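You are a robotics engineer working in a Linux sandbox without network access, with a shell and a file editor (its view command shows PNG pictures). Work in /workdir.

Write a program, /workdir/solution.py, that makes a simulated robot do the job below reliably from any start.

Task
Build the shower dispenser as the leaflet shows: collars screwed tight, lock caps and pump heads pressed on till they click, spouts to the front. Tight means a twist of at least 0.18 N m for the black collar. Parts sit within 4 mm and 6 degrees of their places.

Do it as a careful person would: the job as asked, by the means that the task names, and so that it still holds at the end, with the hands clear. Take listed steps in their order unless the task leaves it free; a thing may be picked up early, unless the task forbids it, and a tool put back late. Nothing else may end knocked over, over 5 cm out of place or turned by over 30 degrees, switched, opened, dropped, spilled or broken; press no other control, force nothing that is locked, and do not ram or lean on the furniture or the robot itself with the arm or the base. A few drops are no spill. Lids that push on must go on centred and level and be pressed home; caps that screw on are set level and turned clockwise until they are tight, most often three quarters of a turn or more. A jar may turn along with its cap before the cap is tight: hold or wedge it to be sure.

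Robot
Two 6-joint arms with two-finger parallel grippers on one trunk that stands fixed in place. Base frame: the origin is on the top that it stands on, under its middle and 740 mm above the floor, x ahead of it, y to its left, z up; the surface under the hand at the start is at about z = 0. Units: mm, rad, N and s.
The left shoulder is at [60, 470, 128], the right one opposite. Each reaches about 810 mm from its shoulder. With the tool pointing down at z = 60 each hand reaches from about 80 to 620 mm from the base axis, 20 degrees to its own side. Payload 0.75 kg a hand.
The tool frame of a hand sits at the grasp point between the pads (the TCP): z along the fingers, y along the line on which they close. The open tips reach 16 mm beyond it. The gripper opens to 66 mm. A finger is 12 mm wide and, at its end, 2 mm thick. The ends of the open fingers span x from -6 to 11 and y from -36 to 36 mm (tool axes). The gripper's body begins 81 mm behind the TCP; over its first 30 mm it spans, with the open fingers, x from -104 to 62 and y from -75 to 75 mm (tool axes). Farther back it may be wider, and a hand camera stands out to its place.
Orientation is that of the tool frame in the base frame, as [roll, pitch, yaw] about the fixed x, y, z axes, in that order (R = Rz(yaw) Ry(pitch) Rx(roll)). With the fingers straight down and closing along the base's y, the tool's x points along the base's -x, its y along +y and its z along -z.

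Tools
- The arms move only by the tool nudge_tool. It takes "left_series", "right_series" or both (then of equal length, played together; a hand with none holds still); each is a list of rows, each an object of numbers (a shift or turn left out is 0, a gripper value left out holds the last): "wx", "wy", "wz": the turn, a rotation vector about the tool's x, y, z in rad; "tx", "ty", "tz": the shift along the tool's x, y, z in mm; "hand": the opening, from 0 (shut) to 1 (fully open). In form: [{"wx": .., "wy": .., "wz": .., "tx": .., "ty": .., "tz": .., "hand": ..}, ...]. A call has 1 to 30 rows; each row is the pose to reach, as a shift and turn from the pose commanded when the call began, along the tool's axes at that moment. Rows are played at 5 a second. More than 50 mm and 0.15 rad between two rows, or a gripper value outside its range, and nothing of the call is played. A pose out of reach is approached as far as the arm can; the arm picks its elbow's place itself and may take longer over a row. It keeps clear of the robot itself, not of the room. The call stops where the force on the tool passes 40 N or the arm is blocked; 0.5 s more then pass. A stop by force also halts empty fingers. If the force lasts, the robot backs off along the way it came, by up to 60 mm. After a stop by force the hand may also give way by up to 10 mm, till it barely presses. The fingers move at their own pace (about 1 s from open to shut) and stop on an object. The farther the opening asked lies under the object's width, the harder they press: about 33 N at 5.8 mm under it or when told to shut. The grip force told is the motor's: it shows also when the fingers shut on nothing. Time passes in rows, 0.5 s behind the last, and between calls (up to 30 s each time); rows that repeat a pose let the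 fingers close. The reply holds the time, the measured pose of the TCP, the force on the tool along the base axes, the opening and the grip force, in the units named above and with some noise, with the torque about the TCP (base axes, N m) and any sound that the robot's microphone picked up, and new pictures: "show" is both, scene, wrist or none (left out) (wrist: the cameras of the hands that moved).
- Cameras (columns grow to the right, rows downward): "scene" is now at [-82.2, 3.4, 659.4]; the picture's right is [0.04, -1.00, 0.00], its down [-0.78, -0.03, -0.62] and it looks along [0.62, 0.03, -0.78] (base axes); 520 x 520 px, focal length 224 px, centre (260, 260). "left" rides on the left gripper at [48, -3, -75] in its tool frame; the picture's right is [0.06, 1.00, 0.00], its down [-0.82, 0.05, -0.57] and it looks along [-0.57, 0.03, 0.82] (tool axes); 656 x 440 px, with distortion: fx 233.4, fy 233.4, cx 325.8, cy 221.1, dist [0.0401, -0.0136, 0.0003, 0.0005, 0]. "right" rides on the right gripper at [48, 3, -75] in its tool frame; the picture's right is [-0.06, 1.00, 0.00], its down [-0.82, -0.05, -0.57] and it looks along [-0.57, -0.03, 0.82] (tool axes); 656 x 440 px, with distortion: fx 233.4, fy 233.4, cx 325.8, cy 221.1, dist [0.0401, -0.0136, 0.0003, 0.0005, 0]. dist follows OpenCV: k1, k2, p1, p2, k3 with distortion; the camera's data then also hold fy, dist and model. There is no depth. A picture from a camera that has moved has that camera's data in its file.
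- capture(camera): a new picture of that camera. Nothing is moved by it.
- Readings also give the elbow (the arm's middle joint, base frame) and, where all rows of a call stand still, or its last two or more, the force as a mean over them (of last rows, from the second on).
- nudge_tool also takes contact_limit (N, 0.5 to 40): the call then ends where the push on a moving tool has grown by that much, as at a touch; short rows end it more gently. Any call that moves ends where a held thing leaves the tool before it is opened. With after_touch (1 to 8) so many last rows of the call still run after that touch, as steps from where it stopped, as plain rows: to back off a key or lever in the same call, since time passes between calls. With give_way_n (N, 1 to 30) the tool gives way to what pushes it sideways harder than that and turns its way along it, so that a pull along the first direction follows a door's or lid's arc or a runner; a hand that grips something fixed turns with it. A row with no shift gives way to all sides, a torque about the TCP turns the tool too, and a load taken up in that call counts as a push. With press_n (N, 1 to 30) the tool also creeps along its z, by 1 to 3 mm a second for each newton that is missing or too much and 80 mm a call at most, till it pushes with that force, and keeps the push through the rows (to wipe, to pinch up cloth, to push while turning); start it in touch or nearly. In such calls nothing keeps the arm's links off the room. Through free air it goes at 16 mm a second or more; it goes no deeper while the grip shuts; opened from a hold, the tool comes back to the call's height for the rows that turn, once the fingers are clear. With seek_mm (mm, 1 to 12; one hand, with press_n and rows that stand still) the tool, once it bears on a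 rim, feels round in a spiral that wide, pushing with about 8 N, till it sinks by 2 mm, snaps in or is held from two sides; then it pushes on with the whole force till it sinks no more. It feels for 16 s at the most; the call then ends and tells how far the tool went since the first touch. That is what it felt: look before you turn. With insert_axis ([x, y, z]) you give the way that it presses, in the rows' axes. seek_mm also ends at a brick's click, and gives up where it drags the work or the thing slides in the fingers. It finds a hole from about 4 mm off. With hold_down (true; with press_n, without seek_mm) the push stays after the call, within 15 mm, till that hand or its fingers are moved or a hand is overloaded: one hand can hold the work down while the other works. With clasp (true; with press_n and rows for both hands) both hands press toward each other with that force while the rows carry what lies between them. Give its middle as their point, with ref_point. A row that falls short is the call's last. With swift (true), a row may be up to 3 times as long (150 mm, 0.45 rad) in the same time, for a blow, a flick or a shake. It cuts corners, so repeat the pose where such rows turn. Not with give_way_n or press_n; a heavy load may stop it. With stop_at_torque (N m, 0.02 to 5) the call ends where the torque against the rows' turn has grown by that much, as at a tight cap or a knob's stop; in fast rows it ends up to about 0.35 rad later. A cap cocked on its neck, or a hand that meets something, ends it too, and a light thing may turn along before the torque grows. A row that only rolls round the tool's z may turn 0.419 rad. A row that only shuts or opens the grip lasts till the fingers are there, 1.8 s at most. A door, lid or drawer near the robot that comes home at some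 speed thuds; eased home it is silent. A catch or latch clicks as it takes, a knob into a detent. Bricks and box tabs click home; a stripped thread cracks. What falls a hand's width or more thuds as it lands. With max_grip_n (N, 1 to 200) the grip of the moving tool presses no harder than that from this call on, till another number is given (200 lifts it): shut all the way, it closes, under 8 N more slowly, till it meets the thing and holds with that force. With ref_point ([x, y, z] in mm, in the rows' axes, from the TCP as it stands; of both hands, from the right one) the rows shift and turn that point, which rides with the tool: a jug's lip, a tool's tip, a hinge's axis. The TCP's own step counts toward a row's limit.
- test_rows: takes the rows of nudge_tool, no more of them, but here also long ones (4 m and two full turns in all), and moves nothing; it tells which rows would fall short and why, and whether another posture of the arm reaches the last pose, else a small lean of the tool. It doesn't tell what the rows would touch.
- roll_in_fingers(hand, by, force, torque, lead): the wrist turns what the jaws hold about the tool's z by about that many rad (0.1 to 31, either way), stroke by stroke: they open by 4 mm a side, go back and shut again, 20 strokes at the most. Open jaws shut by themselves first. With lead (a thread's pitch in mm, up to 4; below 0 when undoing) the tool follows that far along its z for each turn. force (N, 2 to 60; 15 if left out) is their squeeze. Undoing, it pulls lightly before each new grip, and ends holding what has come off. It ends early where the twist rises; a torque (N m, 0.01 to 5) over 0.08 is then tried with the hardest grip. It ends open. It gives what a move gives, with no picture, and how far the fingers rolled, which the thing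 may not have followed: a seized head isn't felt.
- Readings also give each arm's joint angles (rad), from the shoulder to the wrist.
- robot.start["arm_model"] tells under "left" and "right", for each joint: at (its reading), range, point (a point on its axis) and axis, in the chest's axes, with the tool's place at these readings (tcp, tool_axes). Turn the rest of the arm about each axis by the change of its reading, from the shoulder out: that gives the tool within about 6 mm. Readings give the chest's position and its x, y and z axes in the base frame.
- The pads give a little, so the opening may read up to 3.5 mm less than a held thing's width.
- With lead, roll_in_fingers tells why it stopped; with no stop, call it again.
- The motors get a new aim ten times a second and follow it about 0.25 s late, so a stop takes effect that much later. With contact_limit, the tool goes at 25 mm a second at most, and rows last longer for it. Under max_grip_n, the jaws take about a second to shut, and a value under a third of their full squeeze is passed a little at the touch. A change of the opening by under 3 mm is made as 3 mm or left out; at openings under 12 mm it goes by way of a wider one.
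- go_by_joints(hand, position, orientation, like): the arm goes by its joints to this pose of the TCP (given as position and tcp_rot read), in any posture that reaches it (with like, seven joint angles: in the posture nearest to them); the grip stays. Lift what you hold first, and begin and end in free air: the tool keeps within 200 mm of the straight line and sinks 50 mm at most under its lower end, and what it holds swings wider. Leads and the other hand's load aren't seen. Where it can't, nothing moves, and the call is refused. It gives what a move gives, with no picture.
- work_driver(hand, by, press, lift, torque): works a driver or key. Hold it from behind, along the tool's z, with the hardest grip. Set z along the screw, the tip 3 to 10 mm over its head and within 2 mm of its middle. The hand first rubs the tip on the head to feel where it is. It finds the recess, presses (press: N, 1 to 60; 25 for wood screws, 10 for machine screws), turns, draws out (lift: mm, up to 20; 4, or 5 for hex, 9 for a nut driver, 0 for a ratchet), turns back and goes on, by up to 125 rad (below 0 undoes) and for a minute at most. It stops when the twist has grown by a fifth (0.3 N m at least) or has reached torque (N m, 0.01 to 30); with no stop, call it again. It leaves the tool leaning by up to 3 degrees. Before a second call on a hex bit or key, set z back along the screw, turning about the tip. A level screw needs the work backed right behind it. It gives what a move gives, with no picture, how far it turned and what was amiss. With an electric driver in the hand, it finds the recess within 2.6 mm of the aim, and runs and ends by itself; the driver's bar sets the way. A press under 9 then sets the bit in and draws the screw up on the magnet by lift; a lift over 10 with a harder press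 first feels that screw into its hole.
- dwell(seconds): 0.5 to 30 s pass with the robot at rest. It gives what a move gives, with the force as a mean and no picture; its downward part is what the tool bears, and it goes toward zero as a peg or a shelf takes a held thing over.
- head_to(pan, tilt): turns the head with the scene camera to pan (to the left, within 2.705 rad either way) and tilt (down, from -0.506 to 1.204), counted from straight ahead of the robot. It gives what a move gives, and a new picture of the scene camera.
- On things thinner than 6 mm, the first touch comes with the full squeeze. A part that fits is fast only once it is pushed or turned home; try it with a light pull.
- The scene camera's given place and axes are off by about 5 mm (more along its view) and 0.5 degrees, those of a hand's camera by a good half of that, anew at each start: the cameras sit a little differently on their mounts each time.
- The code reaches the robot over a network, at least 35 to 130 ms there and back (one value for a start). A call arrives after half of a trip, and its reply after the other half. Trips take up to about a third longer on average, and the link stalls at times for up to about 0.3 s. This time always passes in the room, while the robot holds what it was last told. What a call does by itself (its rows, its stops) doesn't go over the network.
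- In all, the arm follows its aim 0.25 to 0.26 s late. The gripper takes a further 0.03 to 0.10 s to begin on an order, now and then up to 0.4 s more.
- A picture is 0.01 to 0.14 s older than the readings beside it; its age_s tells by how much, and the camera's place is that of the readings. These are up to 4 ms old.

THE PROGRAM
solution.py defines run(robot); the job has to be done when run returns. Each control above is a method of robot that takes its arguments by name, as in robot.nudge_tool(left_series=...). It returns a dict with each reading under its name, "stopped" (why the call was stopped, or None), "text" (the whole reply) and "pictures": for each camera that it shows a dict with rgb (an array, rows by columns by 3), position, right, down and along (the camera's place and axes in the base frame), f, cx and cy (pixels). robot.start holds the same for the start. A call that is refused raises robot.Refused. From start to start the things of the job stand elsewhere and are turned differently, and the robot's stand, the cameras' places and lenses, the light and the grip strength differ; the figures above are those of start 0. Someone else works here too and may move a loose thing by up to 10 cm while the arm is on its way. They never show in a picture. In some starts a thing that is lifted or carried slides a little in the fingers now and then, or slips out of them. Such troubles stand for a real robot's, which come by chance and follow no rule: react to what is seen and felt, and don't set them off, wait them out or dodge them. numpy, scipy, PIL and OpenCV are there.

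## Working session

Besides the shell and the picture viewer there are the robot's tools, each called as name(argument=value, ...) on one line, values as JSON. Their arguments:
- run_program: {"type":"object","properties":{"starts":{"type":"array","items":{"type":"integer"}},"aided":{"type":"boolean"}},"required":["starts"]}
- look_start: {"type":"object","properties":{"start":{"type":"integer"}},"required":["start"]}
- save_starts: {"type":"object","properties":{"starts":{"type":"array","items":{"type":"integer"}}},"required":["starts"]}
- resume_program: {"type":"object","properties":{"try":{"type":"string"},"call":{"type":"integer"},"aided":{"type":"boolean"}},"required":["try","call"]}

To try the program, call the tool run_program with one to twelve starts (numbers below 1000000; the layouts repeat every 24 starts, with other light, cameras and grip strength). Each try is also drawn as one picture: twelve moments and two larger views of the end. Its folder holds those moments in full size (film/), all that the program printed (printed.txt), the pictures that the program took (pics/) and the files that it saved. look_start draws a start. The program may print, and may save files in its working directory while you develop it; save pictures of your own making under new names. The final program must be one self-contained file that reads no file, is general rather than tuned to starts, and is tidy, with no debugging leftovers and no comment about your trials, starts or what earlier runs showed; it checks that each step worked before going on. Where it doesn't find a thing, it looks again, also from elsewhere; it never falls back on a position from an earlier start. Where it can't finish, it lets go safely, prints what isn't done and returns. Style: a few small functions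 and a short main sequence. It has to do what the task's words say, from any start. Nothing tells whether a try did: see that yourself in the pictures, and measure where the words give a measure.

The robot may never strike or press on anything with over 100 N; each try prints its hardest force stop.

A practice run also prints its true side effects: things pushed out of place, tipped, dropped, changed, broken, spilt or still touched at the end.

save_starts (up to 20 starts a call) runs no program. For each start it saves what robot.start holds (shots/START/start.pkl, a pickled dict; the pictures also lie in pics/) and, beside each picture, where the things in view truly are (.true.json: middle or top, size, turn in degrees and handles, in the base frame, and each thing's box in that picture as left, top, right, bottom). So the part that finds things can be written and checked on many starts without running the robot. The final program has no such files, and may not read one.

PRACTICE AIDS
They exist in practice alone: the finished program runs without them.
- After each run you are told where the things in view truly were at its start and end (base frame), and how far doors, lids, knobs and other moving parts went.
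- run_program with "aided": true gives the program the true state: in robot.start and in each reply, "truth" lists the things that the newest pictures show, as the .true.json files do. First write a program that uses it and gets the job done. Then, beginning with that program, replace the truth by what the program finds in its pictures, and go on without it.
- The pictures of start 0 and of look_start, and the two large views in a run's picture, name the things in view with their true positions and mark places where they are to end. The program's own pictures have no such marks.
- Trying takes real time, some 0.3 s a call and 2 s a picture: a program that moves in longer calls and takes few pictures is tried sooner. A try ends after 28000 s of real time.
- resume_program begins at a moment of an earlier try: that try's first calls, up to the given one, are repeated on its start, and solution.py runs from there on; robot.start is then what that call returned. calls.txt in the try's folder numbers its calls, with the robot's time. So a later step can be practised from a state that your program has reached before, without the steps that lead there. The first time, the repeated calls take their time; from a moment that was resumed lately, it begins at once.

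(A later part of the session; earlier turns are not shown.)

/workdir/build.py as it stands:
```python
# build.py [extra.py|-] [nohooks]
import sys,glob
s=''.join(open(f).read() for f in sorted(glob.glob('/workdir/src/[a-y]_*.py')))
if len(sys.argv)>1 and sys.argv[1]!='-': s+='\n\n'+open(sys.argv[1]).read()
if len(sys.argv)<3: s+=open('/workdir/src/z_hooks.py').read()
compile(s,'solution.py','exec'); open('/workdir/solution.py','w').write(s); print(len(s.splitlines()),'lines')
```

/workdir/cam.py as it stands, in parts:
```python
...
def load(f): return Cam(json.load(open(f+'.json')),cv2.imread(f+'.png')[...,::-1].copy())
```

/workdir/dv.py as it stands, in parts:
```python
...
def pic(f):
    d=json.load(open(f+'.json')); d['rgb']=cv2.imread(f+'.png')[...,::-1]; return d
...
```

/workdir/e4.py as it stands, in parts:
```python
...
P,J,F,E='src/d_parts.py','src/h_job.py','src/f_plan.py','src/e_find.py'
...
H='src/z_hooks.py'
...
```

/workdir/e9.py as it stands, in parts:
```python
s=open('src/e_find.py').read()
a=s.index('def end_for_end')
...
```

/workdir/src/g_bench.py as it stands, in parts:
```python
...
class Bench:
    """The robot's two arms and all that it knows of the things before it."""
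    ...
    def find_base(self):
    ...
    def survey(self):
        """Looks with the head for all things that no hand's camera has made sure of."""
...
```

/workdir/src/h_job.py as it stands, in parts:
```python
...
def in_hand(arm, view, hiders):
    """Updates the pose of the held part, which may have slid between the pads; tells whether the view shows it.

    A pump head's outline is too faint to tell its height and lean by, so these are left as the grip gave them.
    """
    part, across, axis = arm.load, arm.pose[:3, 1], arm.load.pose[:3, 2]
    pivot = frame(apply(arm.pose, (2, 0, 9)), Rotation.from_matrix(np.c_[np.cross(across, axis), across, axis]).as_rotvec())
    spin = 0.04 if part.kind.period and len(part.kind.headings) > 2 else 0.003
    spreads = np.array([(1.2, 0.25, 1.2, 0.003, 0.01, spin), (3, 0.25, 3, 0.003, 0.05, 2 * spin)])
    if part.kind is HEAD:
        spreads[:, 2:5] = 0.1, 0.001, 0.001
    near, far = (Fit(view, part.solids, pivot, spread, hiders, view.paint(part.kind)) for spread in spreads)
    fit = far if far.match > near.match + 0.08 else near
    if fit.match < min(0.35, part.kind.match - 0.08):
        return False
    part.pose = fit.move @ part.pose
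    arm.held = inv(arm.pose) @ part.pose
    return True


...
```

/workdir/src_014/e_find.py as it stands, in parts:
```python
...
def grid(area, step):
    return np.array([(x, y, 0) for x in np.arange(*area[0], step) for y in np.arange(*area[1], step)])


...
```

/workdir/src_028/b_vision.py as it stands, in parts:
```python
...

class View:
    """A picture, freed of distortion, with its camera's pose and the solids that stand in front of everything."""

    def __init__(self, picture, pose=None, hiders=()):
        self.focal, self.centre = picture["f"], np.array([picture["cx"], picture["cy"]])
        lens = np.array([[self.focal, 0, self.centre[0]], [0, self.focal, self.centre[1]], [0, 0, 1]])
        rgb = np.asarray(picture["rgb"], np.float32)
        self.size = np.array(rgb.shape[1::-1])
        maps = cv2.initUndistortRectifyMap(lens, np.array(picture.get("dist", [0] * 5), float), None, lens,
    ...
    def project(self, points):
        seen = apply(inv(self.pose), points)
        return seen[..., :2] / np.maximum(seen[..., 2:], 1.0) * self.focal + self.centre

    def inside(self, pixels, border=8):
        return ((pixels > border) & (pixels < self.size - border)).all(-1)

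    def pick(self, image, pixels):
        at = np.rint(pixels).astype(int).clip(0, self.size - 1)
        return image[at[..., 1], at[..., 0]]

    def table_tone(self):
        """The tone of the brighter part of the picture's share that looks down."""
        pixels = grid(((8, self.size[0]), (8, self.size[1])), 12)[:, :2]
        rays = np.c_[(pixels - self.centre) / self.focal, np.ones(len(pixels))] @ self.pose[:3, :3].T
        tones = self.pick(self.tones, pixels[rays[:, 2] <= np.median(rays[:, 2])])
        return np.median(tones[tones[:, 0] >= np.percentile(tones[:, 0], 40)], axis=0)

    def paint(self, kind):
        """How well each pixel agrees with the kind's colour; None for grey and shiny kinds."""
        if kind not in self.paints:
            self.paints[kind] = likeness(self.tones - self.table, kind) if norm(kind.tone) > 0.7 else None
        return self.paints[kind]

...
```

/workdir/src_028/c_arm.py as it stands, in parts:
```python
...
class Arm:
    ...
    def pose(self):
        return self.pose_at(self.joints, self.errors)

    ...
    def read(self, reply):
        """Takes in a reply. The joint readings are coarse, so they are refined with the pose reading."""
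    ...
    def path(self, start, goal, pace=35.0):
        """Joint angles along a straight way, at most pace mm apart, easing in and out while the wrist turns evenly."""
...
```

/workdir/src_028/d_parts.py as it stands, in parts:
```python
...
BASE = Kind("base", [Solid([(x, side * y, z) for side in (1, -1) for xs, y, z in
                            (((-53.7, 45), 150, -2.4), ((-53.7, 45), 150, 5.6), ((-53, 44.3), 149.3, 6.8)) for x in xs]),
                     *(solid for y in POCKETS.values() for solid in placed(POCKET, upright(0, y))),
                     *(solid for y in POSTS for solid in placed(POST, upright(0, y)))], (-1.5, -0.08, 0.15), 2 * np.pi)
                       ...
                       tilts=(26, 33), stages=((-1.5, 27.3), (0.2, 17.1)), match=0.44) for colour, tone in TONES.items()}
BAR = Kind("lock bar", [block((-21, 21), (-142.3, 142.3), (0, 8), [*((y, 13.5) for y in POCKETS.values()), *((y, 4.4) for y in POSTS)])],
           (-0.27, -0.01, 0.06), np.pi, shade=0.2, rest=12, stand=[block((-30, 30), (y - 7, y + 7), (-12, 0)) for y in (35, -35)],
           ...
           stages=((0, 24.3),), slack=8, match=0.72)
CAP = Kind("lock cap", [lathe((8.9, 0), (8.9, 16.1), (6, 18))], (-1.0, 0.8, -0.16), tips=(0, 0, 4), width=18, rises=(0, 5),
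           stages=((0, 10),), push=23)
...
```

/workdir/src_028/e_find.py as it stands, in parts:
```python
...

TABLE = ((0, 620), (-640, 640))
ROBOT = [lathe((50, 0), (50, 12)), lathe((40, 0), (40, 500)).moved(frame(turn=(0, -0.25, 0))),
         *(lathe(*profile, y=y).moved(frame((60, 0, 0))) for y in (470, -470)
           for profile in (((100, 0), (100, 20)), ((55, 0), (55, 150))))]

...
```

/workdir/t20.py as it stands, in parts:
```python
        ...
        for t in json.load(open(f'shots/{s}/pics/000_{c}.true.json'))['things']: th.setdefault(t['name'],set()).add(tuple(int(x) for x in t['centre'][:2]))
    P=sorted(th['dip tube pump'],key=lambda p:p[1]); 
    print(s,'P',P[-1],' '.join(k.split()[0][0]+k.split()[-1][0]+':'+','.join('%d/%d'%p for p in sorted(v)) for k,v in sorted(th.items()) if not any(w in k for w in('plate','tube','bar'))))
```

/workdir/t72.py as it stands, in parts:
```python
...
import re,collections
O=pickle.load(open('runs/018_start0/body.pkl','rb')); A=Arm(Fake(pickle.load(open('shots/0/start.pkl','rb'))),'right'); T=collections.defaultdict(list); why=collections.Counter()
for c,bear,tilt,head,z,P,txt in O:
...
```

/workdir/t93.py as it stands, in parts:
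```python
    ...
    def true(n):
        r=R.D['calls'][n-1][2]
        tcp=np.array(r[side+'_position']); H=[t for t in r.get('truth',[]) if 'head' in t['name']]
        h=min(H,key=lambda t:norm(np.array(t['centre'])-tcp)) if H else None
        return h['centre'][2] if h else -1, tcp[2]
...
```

View /workdir/v/a.png

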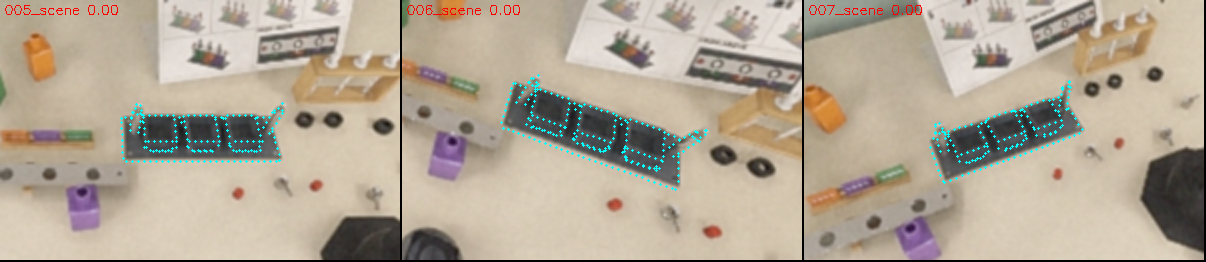

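```bash
cd /workdir && export OMP_NUM_THREADS=1 OPENBLAS_NUM_THREADS=1; python3 - <<'E'
s=open('src/b_vision.py').read()
a=s.index('    def table_tone'); b=s.index('    def paint')
s=s[:a]+'''    def table_tone(self):
        """The tone of the brighter part of the picture's share that looks down, leaving out the floor around the table."""
        pixels = grid(((8, self.size[0]), (8, self.size[1])), 12)[:, :2]
        rays = np.c_[(pixels - self.centre) / self.focal, np.ones(len(pixels))] @ self.pose[:3, :3].T
        hits = self.pose[:2, 3] + rays[:, :2] * self.pose[2, 3] / np.maximum(-rays[:, 2:], 1e-3)
        down = rays[:, 2] <= np.median(rays[:, 2])
        top = down & ((hits > np.array(TABLE)[:, 0]) & (hits < np.array(TABLE)[:, 1])).all(1)
        tones = self.pick(self.tones, pixels[top if top.sum() > 50 else down])
        return np.median(tones[tones[:, 0] >= np.percentile(tones[:, 0], 40)], axis=0)

'''+s[b:]
i=s.index('class View'); print(repr(s[:i][-200:]))
s=s[:i]+'TABLE = ((0, 620), (-640, 640))\n\n\n'+s[i:]
open('src/b_vision.py','w').write(s)
s=open('src/e_find.py').read(); open('src/e_find.py','w').write(s.replace('TABLE = ((0, 620), (-640, 640))\n',''))
E
cat > t105.py <<'E'
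from dv import *
def old(self):
    pixels = grid(((8, self.size[0]), (8, self.size[1])), 12)[:, :2]
    rays = np.c_[(pixels - self.centre) / self.focal, np.ones(len(pixels))] @ self.pose[:3, :3].T
    tones = self.pick(self.tones, pixels[rays[:, 2] <= np.median(rays[:, 2])])
    return np.median(tones[tones[:, 0] >= np.percentile(tones[:, 0], 40)], axis=0)
D=[];H=[]; rng=np.random.default_rng(0)
for d in sorted(glob.glob('runs/02[2489]_*')+glob.glob('runs/033*')):
    f=sorted(glob.glob(d+'/pics/*_scene.png'))[1][:-4]; v=View(pic(f)); D.append((d[5:],v.table,old(v)))
    fs=glob.glob(d+'/pics/*t.png')
    for f in rng.choice(fs,min(12,len(fs)),replace=False): v=View(pic(f[:-4])); H.append((f,v.table-old(v)))
x=np.array([n-o for _,n,o in D]); print(len(D),'head new-old pct',np.percentile(x,[0,10,50,90,100],axis=0).T)
print('new tones',np.percentile([n for _,n,o in D],[0,10,50,90,100],axis=0).T)
for d,n,o in D:
    if norm((n-o)[1:])>.03: print(d,n,o)
x=np.array([h[1] for h in H]); print(len(H),'hand',np.percentile(x,[0,2,50,98,100],axis=0).T)
E
python3 t105.py
```

```text
'\n\n# ---------------------------------------------------------------- outlines in pictures\n\n'
48 head new-old pct [[-0.03  0.03  0.07  0.31  0.46]
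 [-0.16 -0.07 -0.01 -0.    0.01]
 [-0.02  0.    0.01  0.02  0.06]]
new tones [[ 5.1   5.19  5.3   5.41  5.58]
 [-0.02  0.03  0.06  0.11  0.16]
 [-0.26 -0.22 -0.17 -0.11 -0.09]]
022_start76 [ 5.25  0.09 -0.2 ] [ 4.85  0.24 -0.21]
022_start87 [ 5.28  0.05 -0.15] [ 5.07  0.12 -0.19]
024_start80 [ 5.3   0.07 -0.15] [ 5.01  0.12 -0.16]
028_start124 [ 5.36  0.04 -0.17] [ 5.    0.13 -0.19]
028_start134 [ 5.4   0.13 -0.22] [ 4.94  0.19 -0.27]
028_start136 [ 5.58  0.   -0.1 ] [ 5.58  0.   -0.16]
028_start140 [ 5.27  0.07 -0.15] [ 5.06  0.09 -0.17]
029_start151 [ 5.34  0.05 -0.16] [ 5.27  0.08 -0.19]
029_start152 [ 5.17  0.09 -0.21] [ 4.77  0.2  -0.24]
029_start157 [ 5.56  0.02 -0.19] [ 5.51  0.06 -0.21]
033_start170 [ 5.29  0.08 -0.14] [ 4.92  0.24 -0.16]
566 hand [[-0.14 -0.04  0.    0.01  0.08]
 [-0.   -0.    0.    0.01  0.05]
 [-0.04 -0.02  0.    0.    0.01]]
```

```bash
cd /workdir && export OMP_NUM_THREADS=1 OPENBLAS_NUM_THREADS=1; cat > t106.py <<'E'
from dv import *
from multiprocessing import Pool
def truth(lay):
    T=[]
    for d in glob.glob('shots/*'):
        if d.split('/')[1].isdigit() and int(d.split('/')[1])%24==lay:
            for f in glob.glob(d+'/pics/*.true.json'):
                j=json.load(open(f)); j=j if isinstance(j,list) else j.get('things',list(j.values())[0])
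                T+=[(t['name'],np.array(t['centre'][:2])) for t in j if 'centre' in t]
    return T
KEY={'lock cap':'lock cap','collar':'black collar','pump head':'pump head','lock bar':'lock bar','pump':'dip tube'}
def one(d):
    fs=sorted(glob.glob(d+'/pics/*_scene.png')); T=truth(int(d.split('start')[1])%24)
    class R:
        start=pickle.load(open('shots/0/start.pkl','rb')) if os.path.exists('shots/0/start.pkl') else pickle.load(open(glob.glob('shots/*/start.pkl')[0],'rb'))
    b=Bench(R); b.head_view=lambda: View(pic(fs[1][:-4]))
    try: base=b.find_base()
    except Trouble: return d+' NO BASE'
    b.survey(); bad=[]
    for t in b.loose:
        n=t.kind.name; k=KEY.get(n) or n.replace(' bottle',' dispenser bottle'); p=t.pose[:2,3]
        e=[norm(c-p) for m,c in T if k in m]
        if e and min(e)>32 and (n!='lock cap' or len({tuple((c/20).round()) for m,c in T if k in m})>1): bad.append('%s %d'%(n,min(e)))
    return '%s n%d %s'%(d[5:],len(b.loose),bad or '')
ds=sorted(glob.glob('runs/02[89]_*')+glob.glob('runs/033*'))+['runs/022_start76','runs/022_start87','runs/024_start80','runs/024_start77']
if len(sys.argv)>1:
    exec(open('t105.py').read().split('D=[]')[0].split('\n',1)[1]); View.table_tone=old; ds=[d for d in ds if d.split('start')[1] in sys.argv[1:]]
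with Pool(2) as P: print('; '.join(P.map(one,ds,1)))
E
time python3 t106.py
```

```text
028_start120 n18 ; 028_start123 n18 ; 028_start124 n18 ['pump head 1013']; 028_start130 n18 ; 028_start134 n17 ['orange bottle 611', 'green name plate 213', 'purple name plate 229', 'pump head 356']; 028_start135 n18 ; 028_start136 n14 ['orange bottle 326', 'purple bottle 259', 'pump 55', 'orange name plate 592', 'purple name plate 283', 'pump head 430']; 028_start138 n18 ['purple name plate 166']; 028_start139 n18 ; 028_start140 n18 ; 028_start141 n18 ; 028_start143 n18 ; 029_start145 n18 ; 029_start146 n18 ; 029_start149 n18 ['purple name plate 195']; 029_start150 n18 ; 029_start151 n18 ['green name plate 212']; 029_start152 n18 ; 029_start153 n18 ; 029_start155 n18 ; 029_start156 n18 ['orange name plate 53']; 029_start157 n18 ['green name plate 225']; 029_start161 n18 ; 029_start166 n18 ; 033_start169 n18 ; 033_start170 n18 ; 033_start173 n18 ; 033_start178 n18 ['collar 114', 'pump head 540']; 022_start76 n18 ; 022_start87 n18 ; 024_start80 n18 ; 024_start77 n18 
real	5m44.183s
user	10m38.432s
sys	0m37.894s
```

```bash
cd /workdir && export OMP_NUM_THREADS=1 OPENBLAS_NUM_THREADS=1; python3 t106.py 124 134 136 138 149 151 157 178; python3 - <<'E'
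import cv2,glob,numpy as np
ims=[cv2.imread(sorted(glob.glob(f'/workdir/runs/028_start{s}/pics/*_scene.png'))[1])[90:440] for s in (134,136)]
cv2.imwrite('/workdir/v/a.png',np.hstack(ims))
E
```

```text
028_start124 n18 ; 028_start134 n18 ; 028_start136 n18 ['orange bottle 346', 'pump 55', 'orange name plate 361', 'purple name plate 196']; 028_start138 n18 ; 029_start149 n18 ['purple name plate 197']; 029_start151 n18 ['green name plate 207']; 029_start157 n18 ; 033_start178 n18 ['collar 114', 'pump head 540']
```

View /workdir/v/a.png

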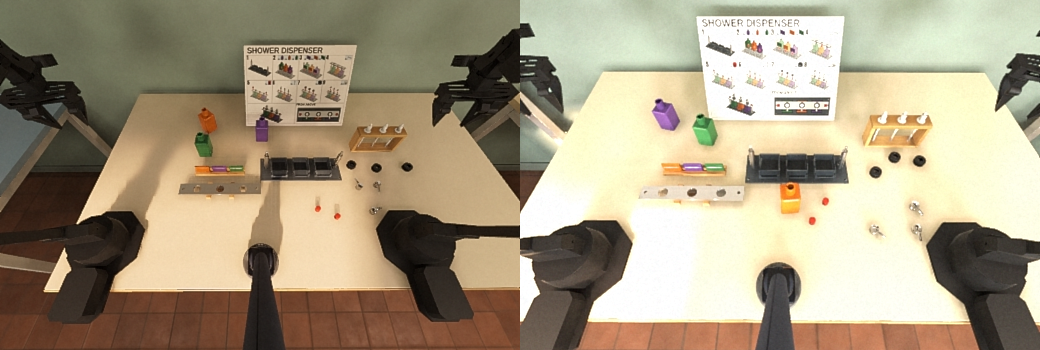

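```bash
cd /workdir && export OMP_NUM_THREADS=1 OPENBLAS_NUM_THREADS=1; python3 - <<'E'
s=open('src/b_vision.py').read()
a=s.index('    def table_tone'); b=s.index('    def paint')
s=s[:a]+'''    def table_tone(self):
        """The tone of the brighter part of the picture's share that looks down, leaving out the floor and any glare."""
        pixels = grid(((8, self.size[0]), (8, self.size[1])), 12)[:, :2]
        rays = np.c_[(pixels - self.centre) / self.focal, np.ones(len(pixels))] @ self.pose[:3, :3].T
        hits = self.pose[:2, 3] + rays[:, :2] * self.pose[2, 3] / np.maximum(-rays[:, 2:], 1e-3)
        chosen = rays[:, 2] <= max(np.median(rays[:, 2]), -0.75)
        for test in (((hits > np.array(TABLE)[:, 0]) & (hits < np.array(TABLE)[:, 1])).all(1), self.pick(self.rgb, pixels).max(1) < 252):
            chosen = chosen & test if (chosen & test).sum() > 0.25 * chosen.sum() else chosen
        tones = self.pick(self.tones, pixels[chosen])
        return np.median(tones[tones[:, 0] >= np.percentile(tones[:, 0], 40)], axis=0)

'''+s[b:]
open('src/b_vision.py','w').write(s)
s=open('t106.py').read().replace("exec(open('t105.py').read().split('D=[]')[0].split('\\n',1)[1]); View.table_tone=old; ","")
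open('t106.py','w').write(s)
E
python3 t105.py
```

```text
48 head new-old pct [[-0.31  0.01  0.06  0.3   0.41]
 [-0.16 -0.06 -0.01 -0.    0.1 ]
 [-0.04 -0.    0.01  0.02  0.04]]
new tones [[ 5.12  5.18  5.29  5.39  5.47]
 [-0.02  0.04  0.06  0.11  0.16]
 [-0.26 -0.23 -0.18 -0.12 -0.09]]
022_start76 [ 5.24  0.09 -0.2 ] [ 4.85  0.24 -0.21]
022_start87 [ 5.26  0.05 -0.15] [ 5.07  0.12 -0.19]
024_start80 [ 5.29  0.07 -0.15] [ 5.01  0.12 -0.16]
028_start124 [ 5.35  0.04 -0.17] [ 5.    0.13 -0.19]
028_start134 [ 5.35  0.14 -0.24] [ 4.94  0.19 -0.27]
028_start136 [ 5.27  0.1  -0.2 ] [ 5.58  0.   -0.16]
029_start151 [ 5.33  0.06 -0.17] [ 5.27  0.08 -0.19]
029_start152 [ 5.17  0.1  -0.21] [ 4.77  0.2  -0.24]
029_start157 [ 5.37  0.08 -0.24] [ 5.51  0.06 -0.21]
033_start170 [ 5.29  0.08 -0.15] [ 4.92  0.24 -0.16]
566 hand [[-1.09 -0.21 -0.    0.01  0.07]
 [-0.   -0.    0.    0.03  0.13]
 [-0.18 -0.03 -0.    0.    0.11]]
```

```bash
cd /workdir && export OMP_NUM_THREADS=1 OPENBLAS_NUM_THREADS=1; python3 - <<'E'
s=open('src/b_vision.py').read()
a=s.index('    def table_tone'); b=s.index('    def paint')
s=s[:a]+'''    def table_pixels(self):
        """From high up, pixels all over the tabletop but for any glare; from close by, the half that looks down most."""
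        if self.pose[2, 3] > 500:
            pixels = self.project(grid(TABLE, 20))
            pixels = pixels[self.inside(pixels)]
            glare = self.pick(self.rgb, pixels).max(1) > 252
            return pixels[~glare] if glare.mean() < 0.6 else pixels
        pixels = grid(((8, self.size[0]), (8, self.size[1])), 12)[:, :2]
        rays = np.c_[(pixels - self.centre) / self.focal, np.ones(len(pixels))] @ self.pose[:3, :3].T
        return pixels[rays[:, 2] <= np.median(rays[:, 2])]

    def table_tone(self):
        """The tone of the brighter part of the table."""
        tones = self.pick(self.tones, self.table_pixels())
        return np.median(tones[tones[:, 0] >= np.percentile(tones[:, 0], 40)], axis=0)

'''+s[b:]
open('src/b_vision.py','w').write(s)
E
python3 t105.py | tail -7; python3 t106.py
```

```text
028_start134 [ 5.19  0.15 -0.26] [ 4.94  0.19 -0.27]
029_start152 [ 5.15  0.1  -0.21] [ 4.77  0.2  -0.24]
029_start157 [ 5.43  0.08 -0.24] [ 5.51  0.06 -0.21]
033_start170 [ 5.27  0.08 -0.15] [ 4.92  0.24 -0.16]
566 hand [[0. 0. 0. 0. 0.]
 [0. 0. 0. 0. 0.]
 [0. 0. 0. 0. 0.]]
028_start120 n18 ; 028_start123 n18 ; 028_start124 n18 ['pump head 1013']; 028_start130 n18 ; 028_start134 n18 ; 028_start135 n18 ; 028_start136 n18 ['orange bottle 329', 'pump 52', 'purple name plate 195']; 028_start138 n18 ; 028_start139 n18 ; 028_start140 n18 ; 028_start141 n18 ; 028_start143 n18 ; 029_start145 n18 ; 029_start146 n18 ; 029_start149 n18 ['purple name plate 195']; 029_start150 n18 ; 029_start151 n18 ['green name plate 212']; 029_start152 n18 ; 029_start153 n18 ; 029_start155 n18 ; 029_start156 n18 ['orange name plate 53']; 029_start157 n18 ; 029_start161 n18 ; 029_start166 n18 ; 033_start169 n18 ; 033_start170 n18 ; 033_start173 n18 ; 033_start178 n18 ; 022_start76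 n18 ['pump head 1022']; 022_start87 n18 ; 024_start80 n18 ; 024_start77 n18 
```

```bash
cd /workdir && python3 build.py - nohooks && rm -rf src_034 && cp -r src src_034 && cp solution.py sol034.py && wc solution.py && grep -n -i -E "truth|hook|debug|open\(|pickle|trial|start [0-9]" solution.py | head; python3 -c "import solution; print('ok')"; python3 -m pyflakes solution.py 2>&1 | head; diff sol028.py solution.py | head -200
```

```text
1526 lines
 1526 10265 79126 solution.py
ok
python3.13: No module named pyflakes
146a147,149
> TABLE = ((0, 620), (-640, 640))
> 
> 
178,179c181,187
<     def table_tone(self):
<         """The tone of the brighter part of the picture's share that looks down."""
---
>     def table_pixels(self):
>         """From high up, pixels all over the tabletop but for any glare; from close by, the half that looks down most."""
>         if self.pose[2, 3] > 500:
>             pixels = self.project(grid(TABLE, 20))
>             pixels = pixels[self.inside(pixels)]
>             glare = self.pick(self.rgb, pixels).max(1) > 252
>             return pixels[~glare] if glare.mean() < 0.6 else pixels
182c190,194
<         tones = self.pick(self.tones, pixels[rays[:, 2] <= np.median(rays[:, 2])])
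---
>         return pixels[rays[:, 2] <= np.median(rays[:, 2])]
> 
>     def table_tone(self):
>         """The tone of the brighter part of the table."""
>         tones = self.pick(self.tones, self.table_pixels())
704d715
< TABLE = ((0, 620), (-640, 640))
941a953
>         arm.regain()
975d986
<                 arm.regain()
1094,1096c1105,1107
<     def free_spots(self):
<         """Bare places on the table that both arms reach, the roomiest first."""
<         spots = grid(((120, 300), (-140, 141)), 20) + (0, 0, 5)
---
>     def free_spots(self, middle=(180, 0)):
>         """Bare places around a point, by default one that both arms reach. The roomiest come first; the trunk gets a wide berth."""
>         spots = grid(((-60, 120), (-140, 141)), 20) + (*middle, 5)
1098,1099c1109,1111
<         ranks = np.argsort(norm(spots - (180, 0, 0), axis=1) / 10 - np.minimum(room, 70))
<         return [spots[i, :2] for i in ranks[:20] if room[i] > 38]
---
>         ease = np.minimum(room, norm(spots, axis=1) - 110).clip(max=55)
>         ranks = np.argsort((norm(spots - (*middle, 0), axis=1) / 25) ** 2 - ease)
>         return [spots[i, :2] for i in ranks if room[i] > 38 and on_table(spots[i])][:20]
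1407a1420,1434
> def put_back(bench, arm):
>     """Takes the held part back. One that came out of a narrow slot, or misses its stand, goes onto the table nearby."""
>     part, source = arm.load, arm.load.source
> 
>     def effort(place):
>         tool = place @ inv(arm.held)
>         return strain(arm, tool) + crowding(arm, tool, part.kind.opening, bench.solids(part))
> 
>     if part.kind in (PUMP, BAR):
>         with suppress(Trouble):
>             return put(bench, arm, None, source)
>     nearby = [upright(x, y, 0, yaw_of(source)) for x, y in bench.free_spots(source[:2, 3]) if part.kind.rest]
>     set_down(bench, arm, min(nearby, key=effort, default=source))
> 
> 
1416,1418d1442
<         if arm.load and part.kind.rest and part.source[2, 3] > part.kind.rest / 2:
<             with suppress(Trouble):
<                 put(bench, arm, None, part.source)
1420c1444
<             set_down(bench, arm, upright(*(bench.free_spots()[0] if part.kind.rest else part.source[:2, 3]), 0, yaw_of(part.source)))
---
>             put_back(bench, arm)
```

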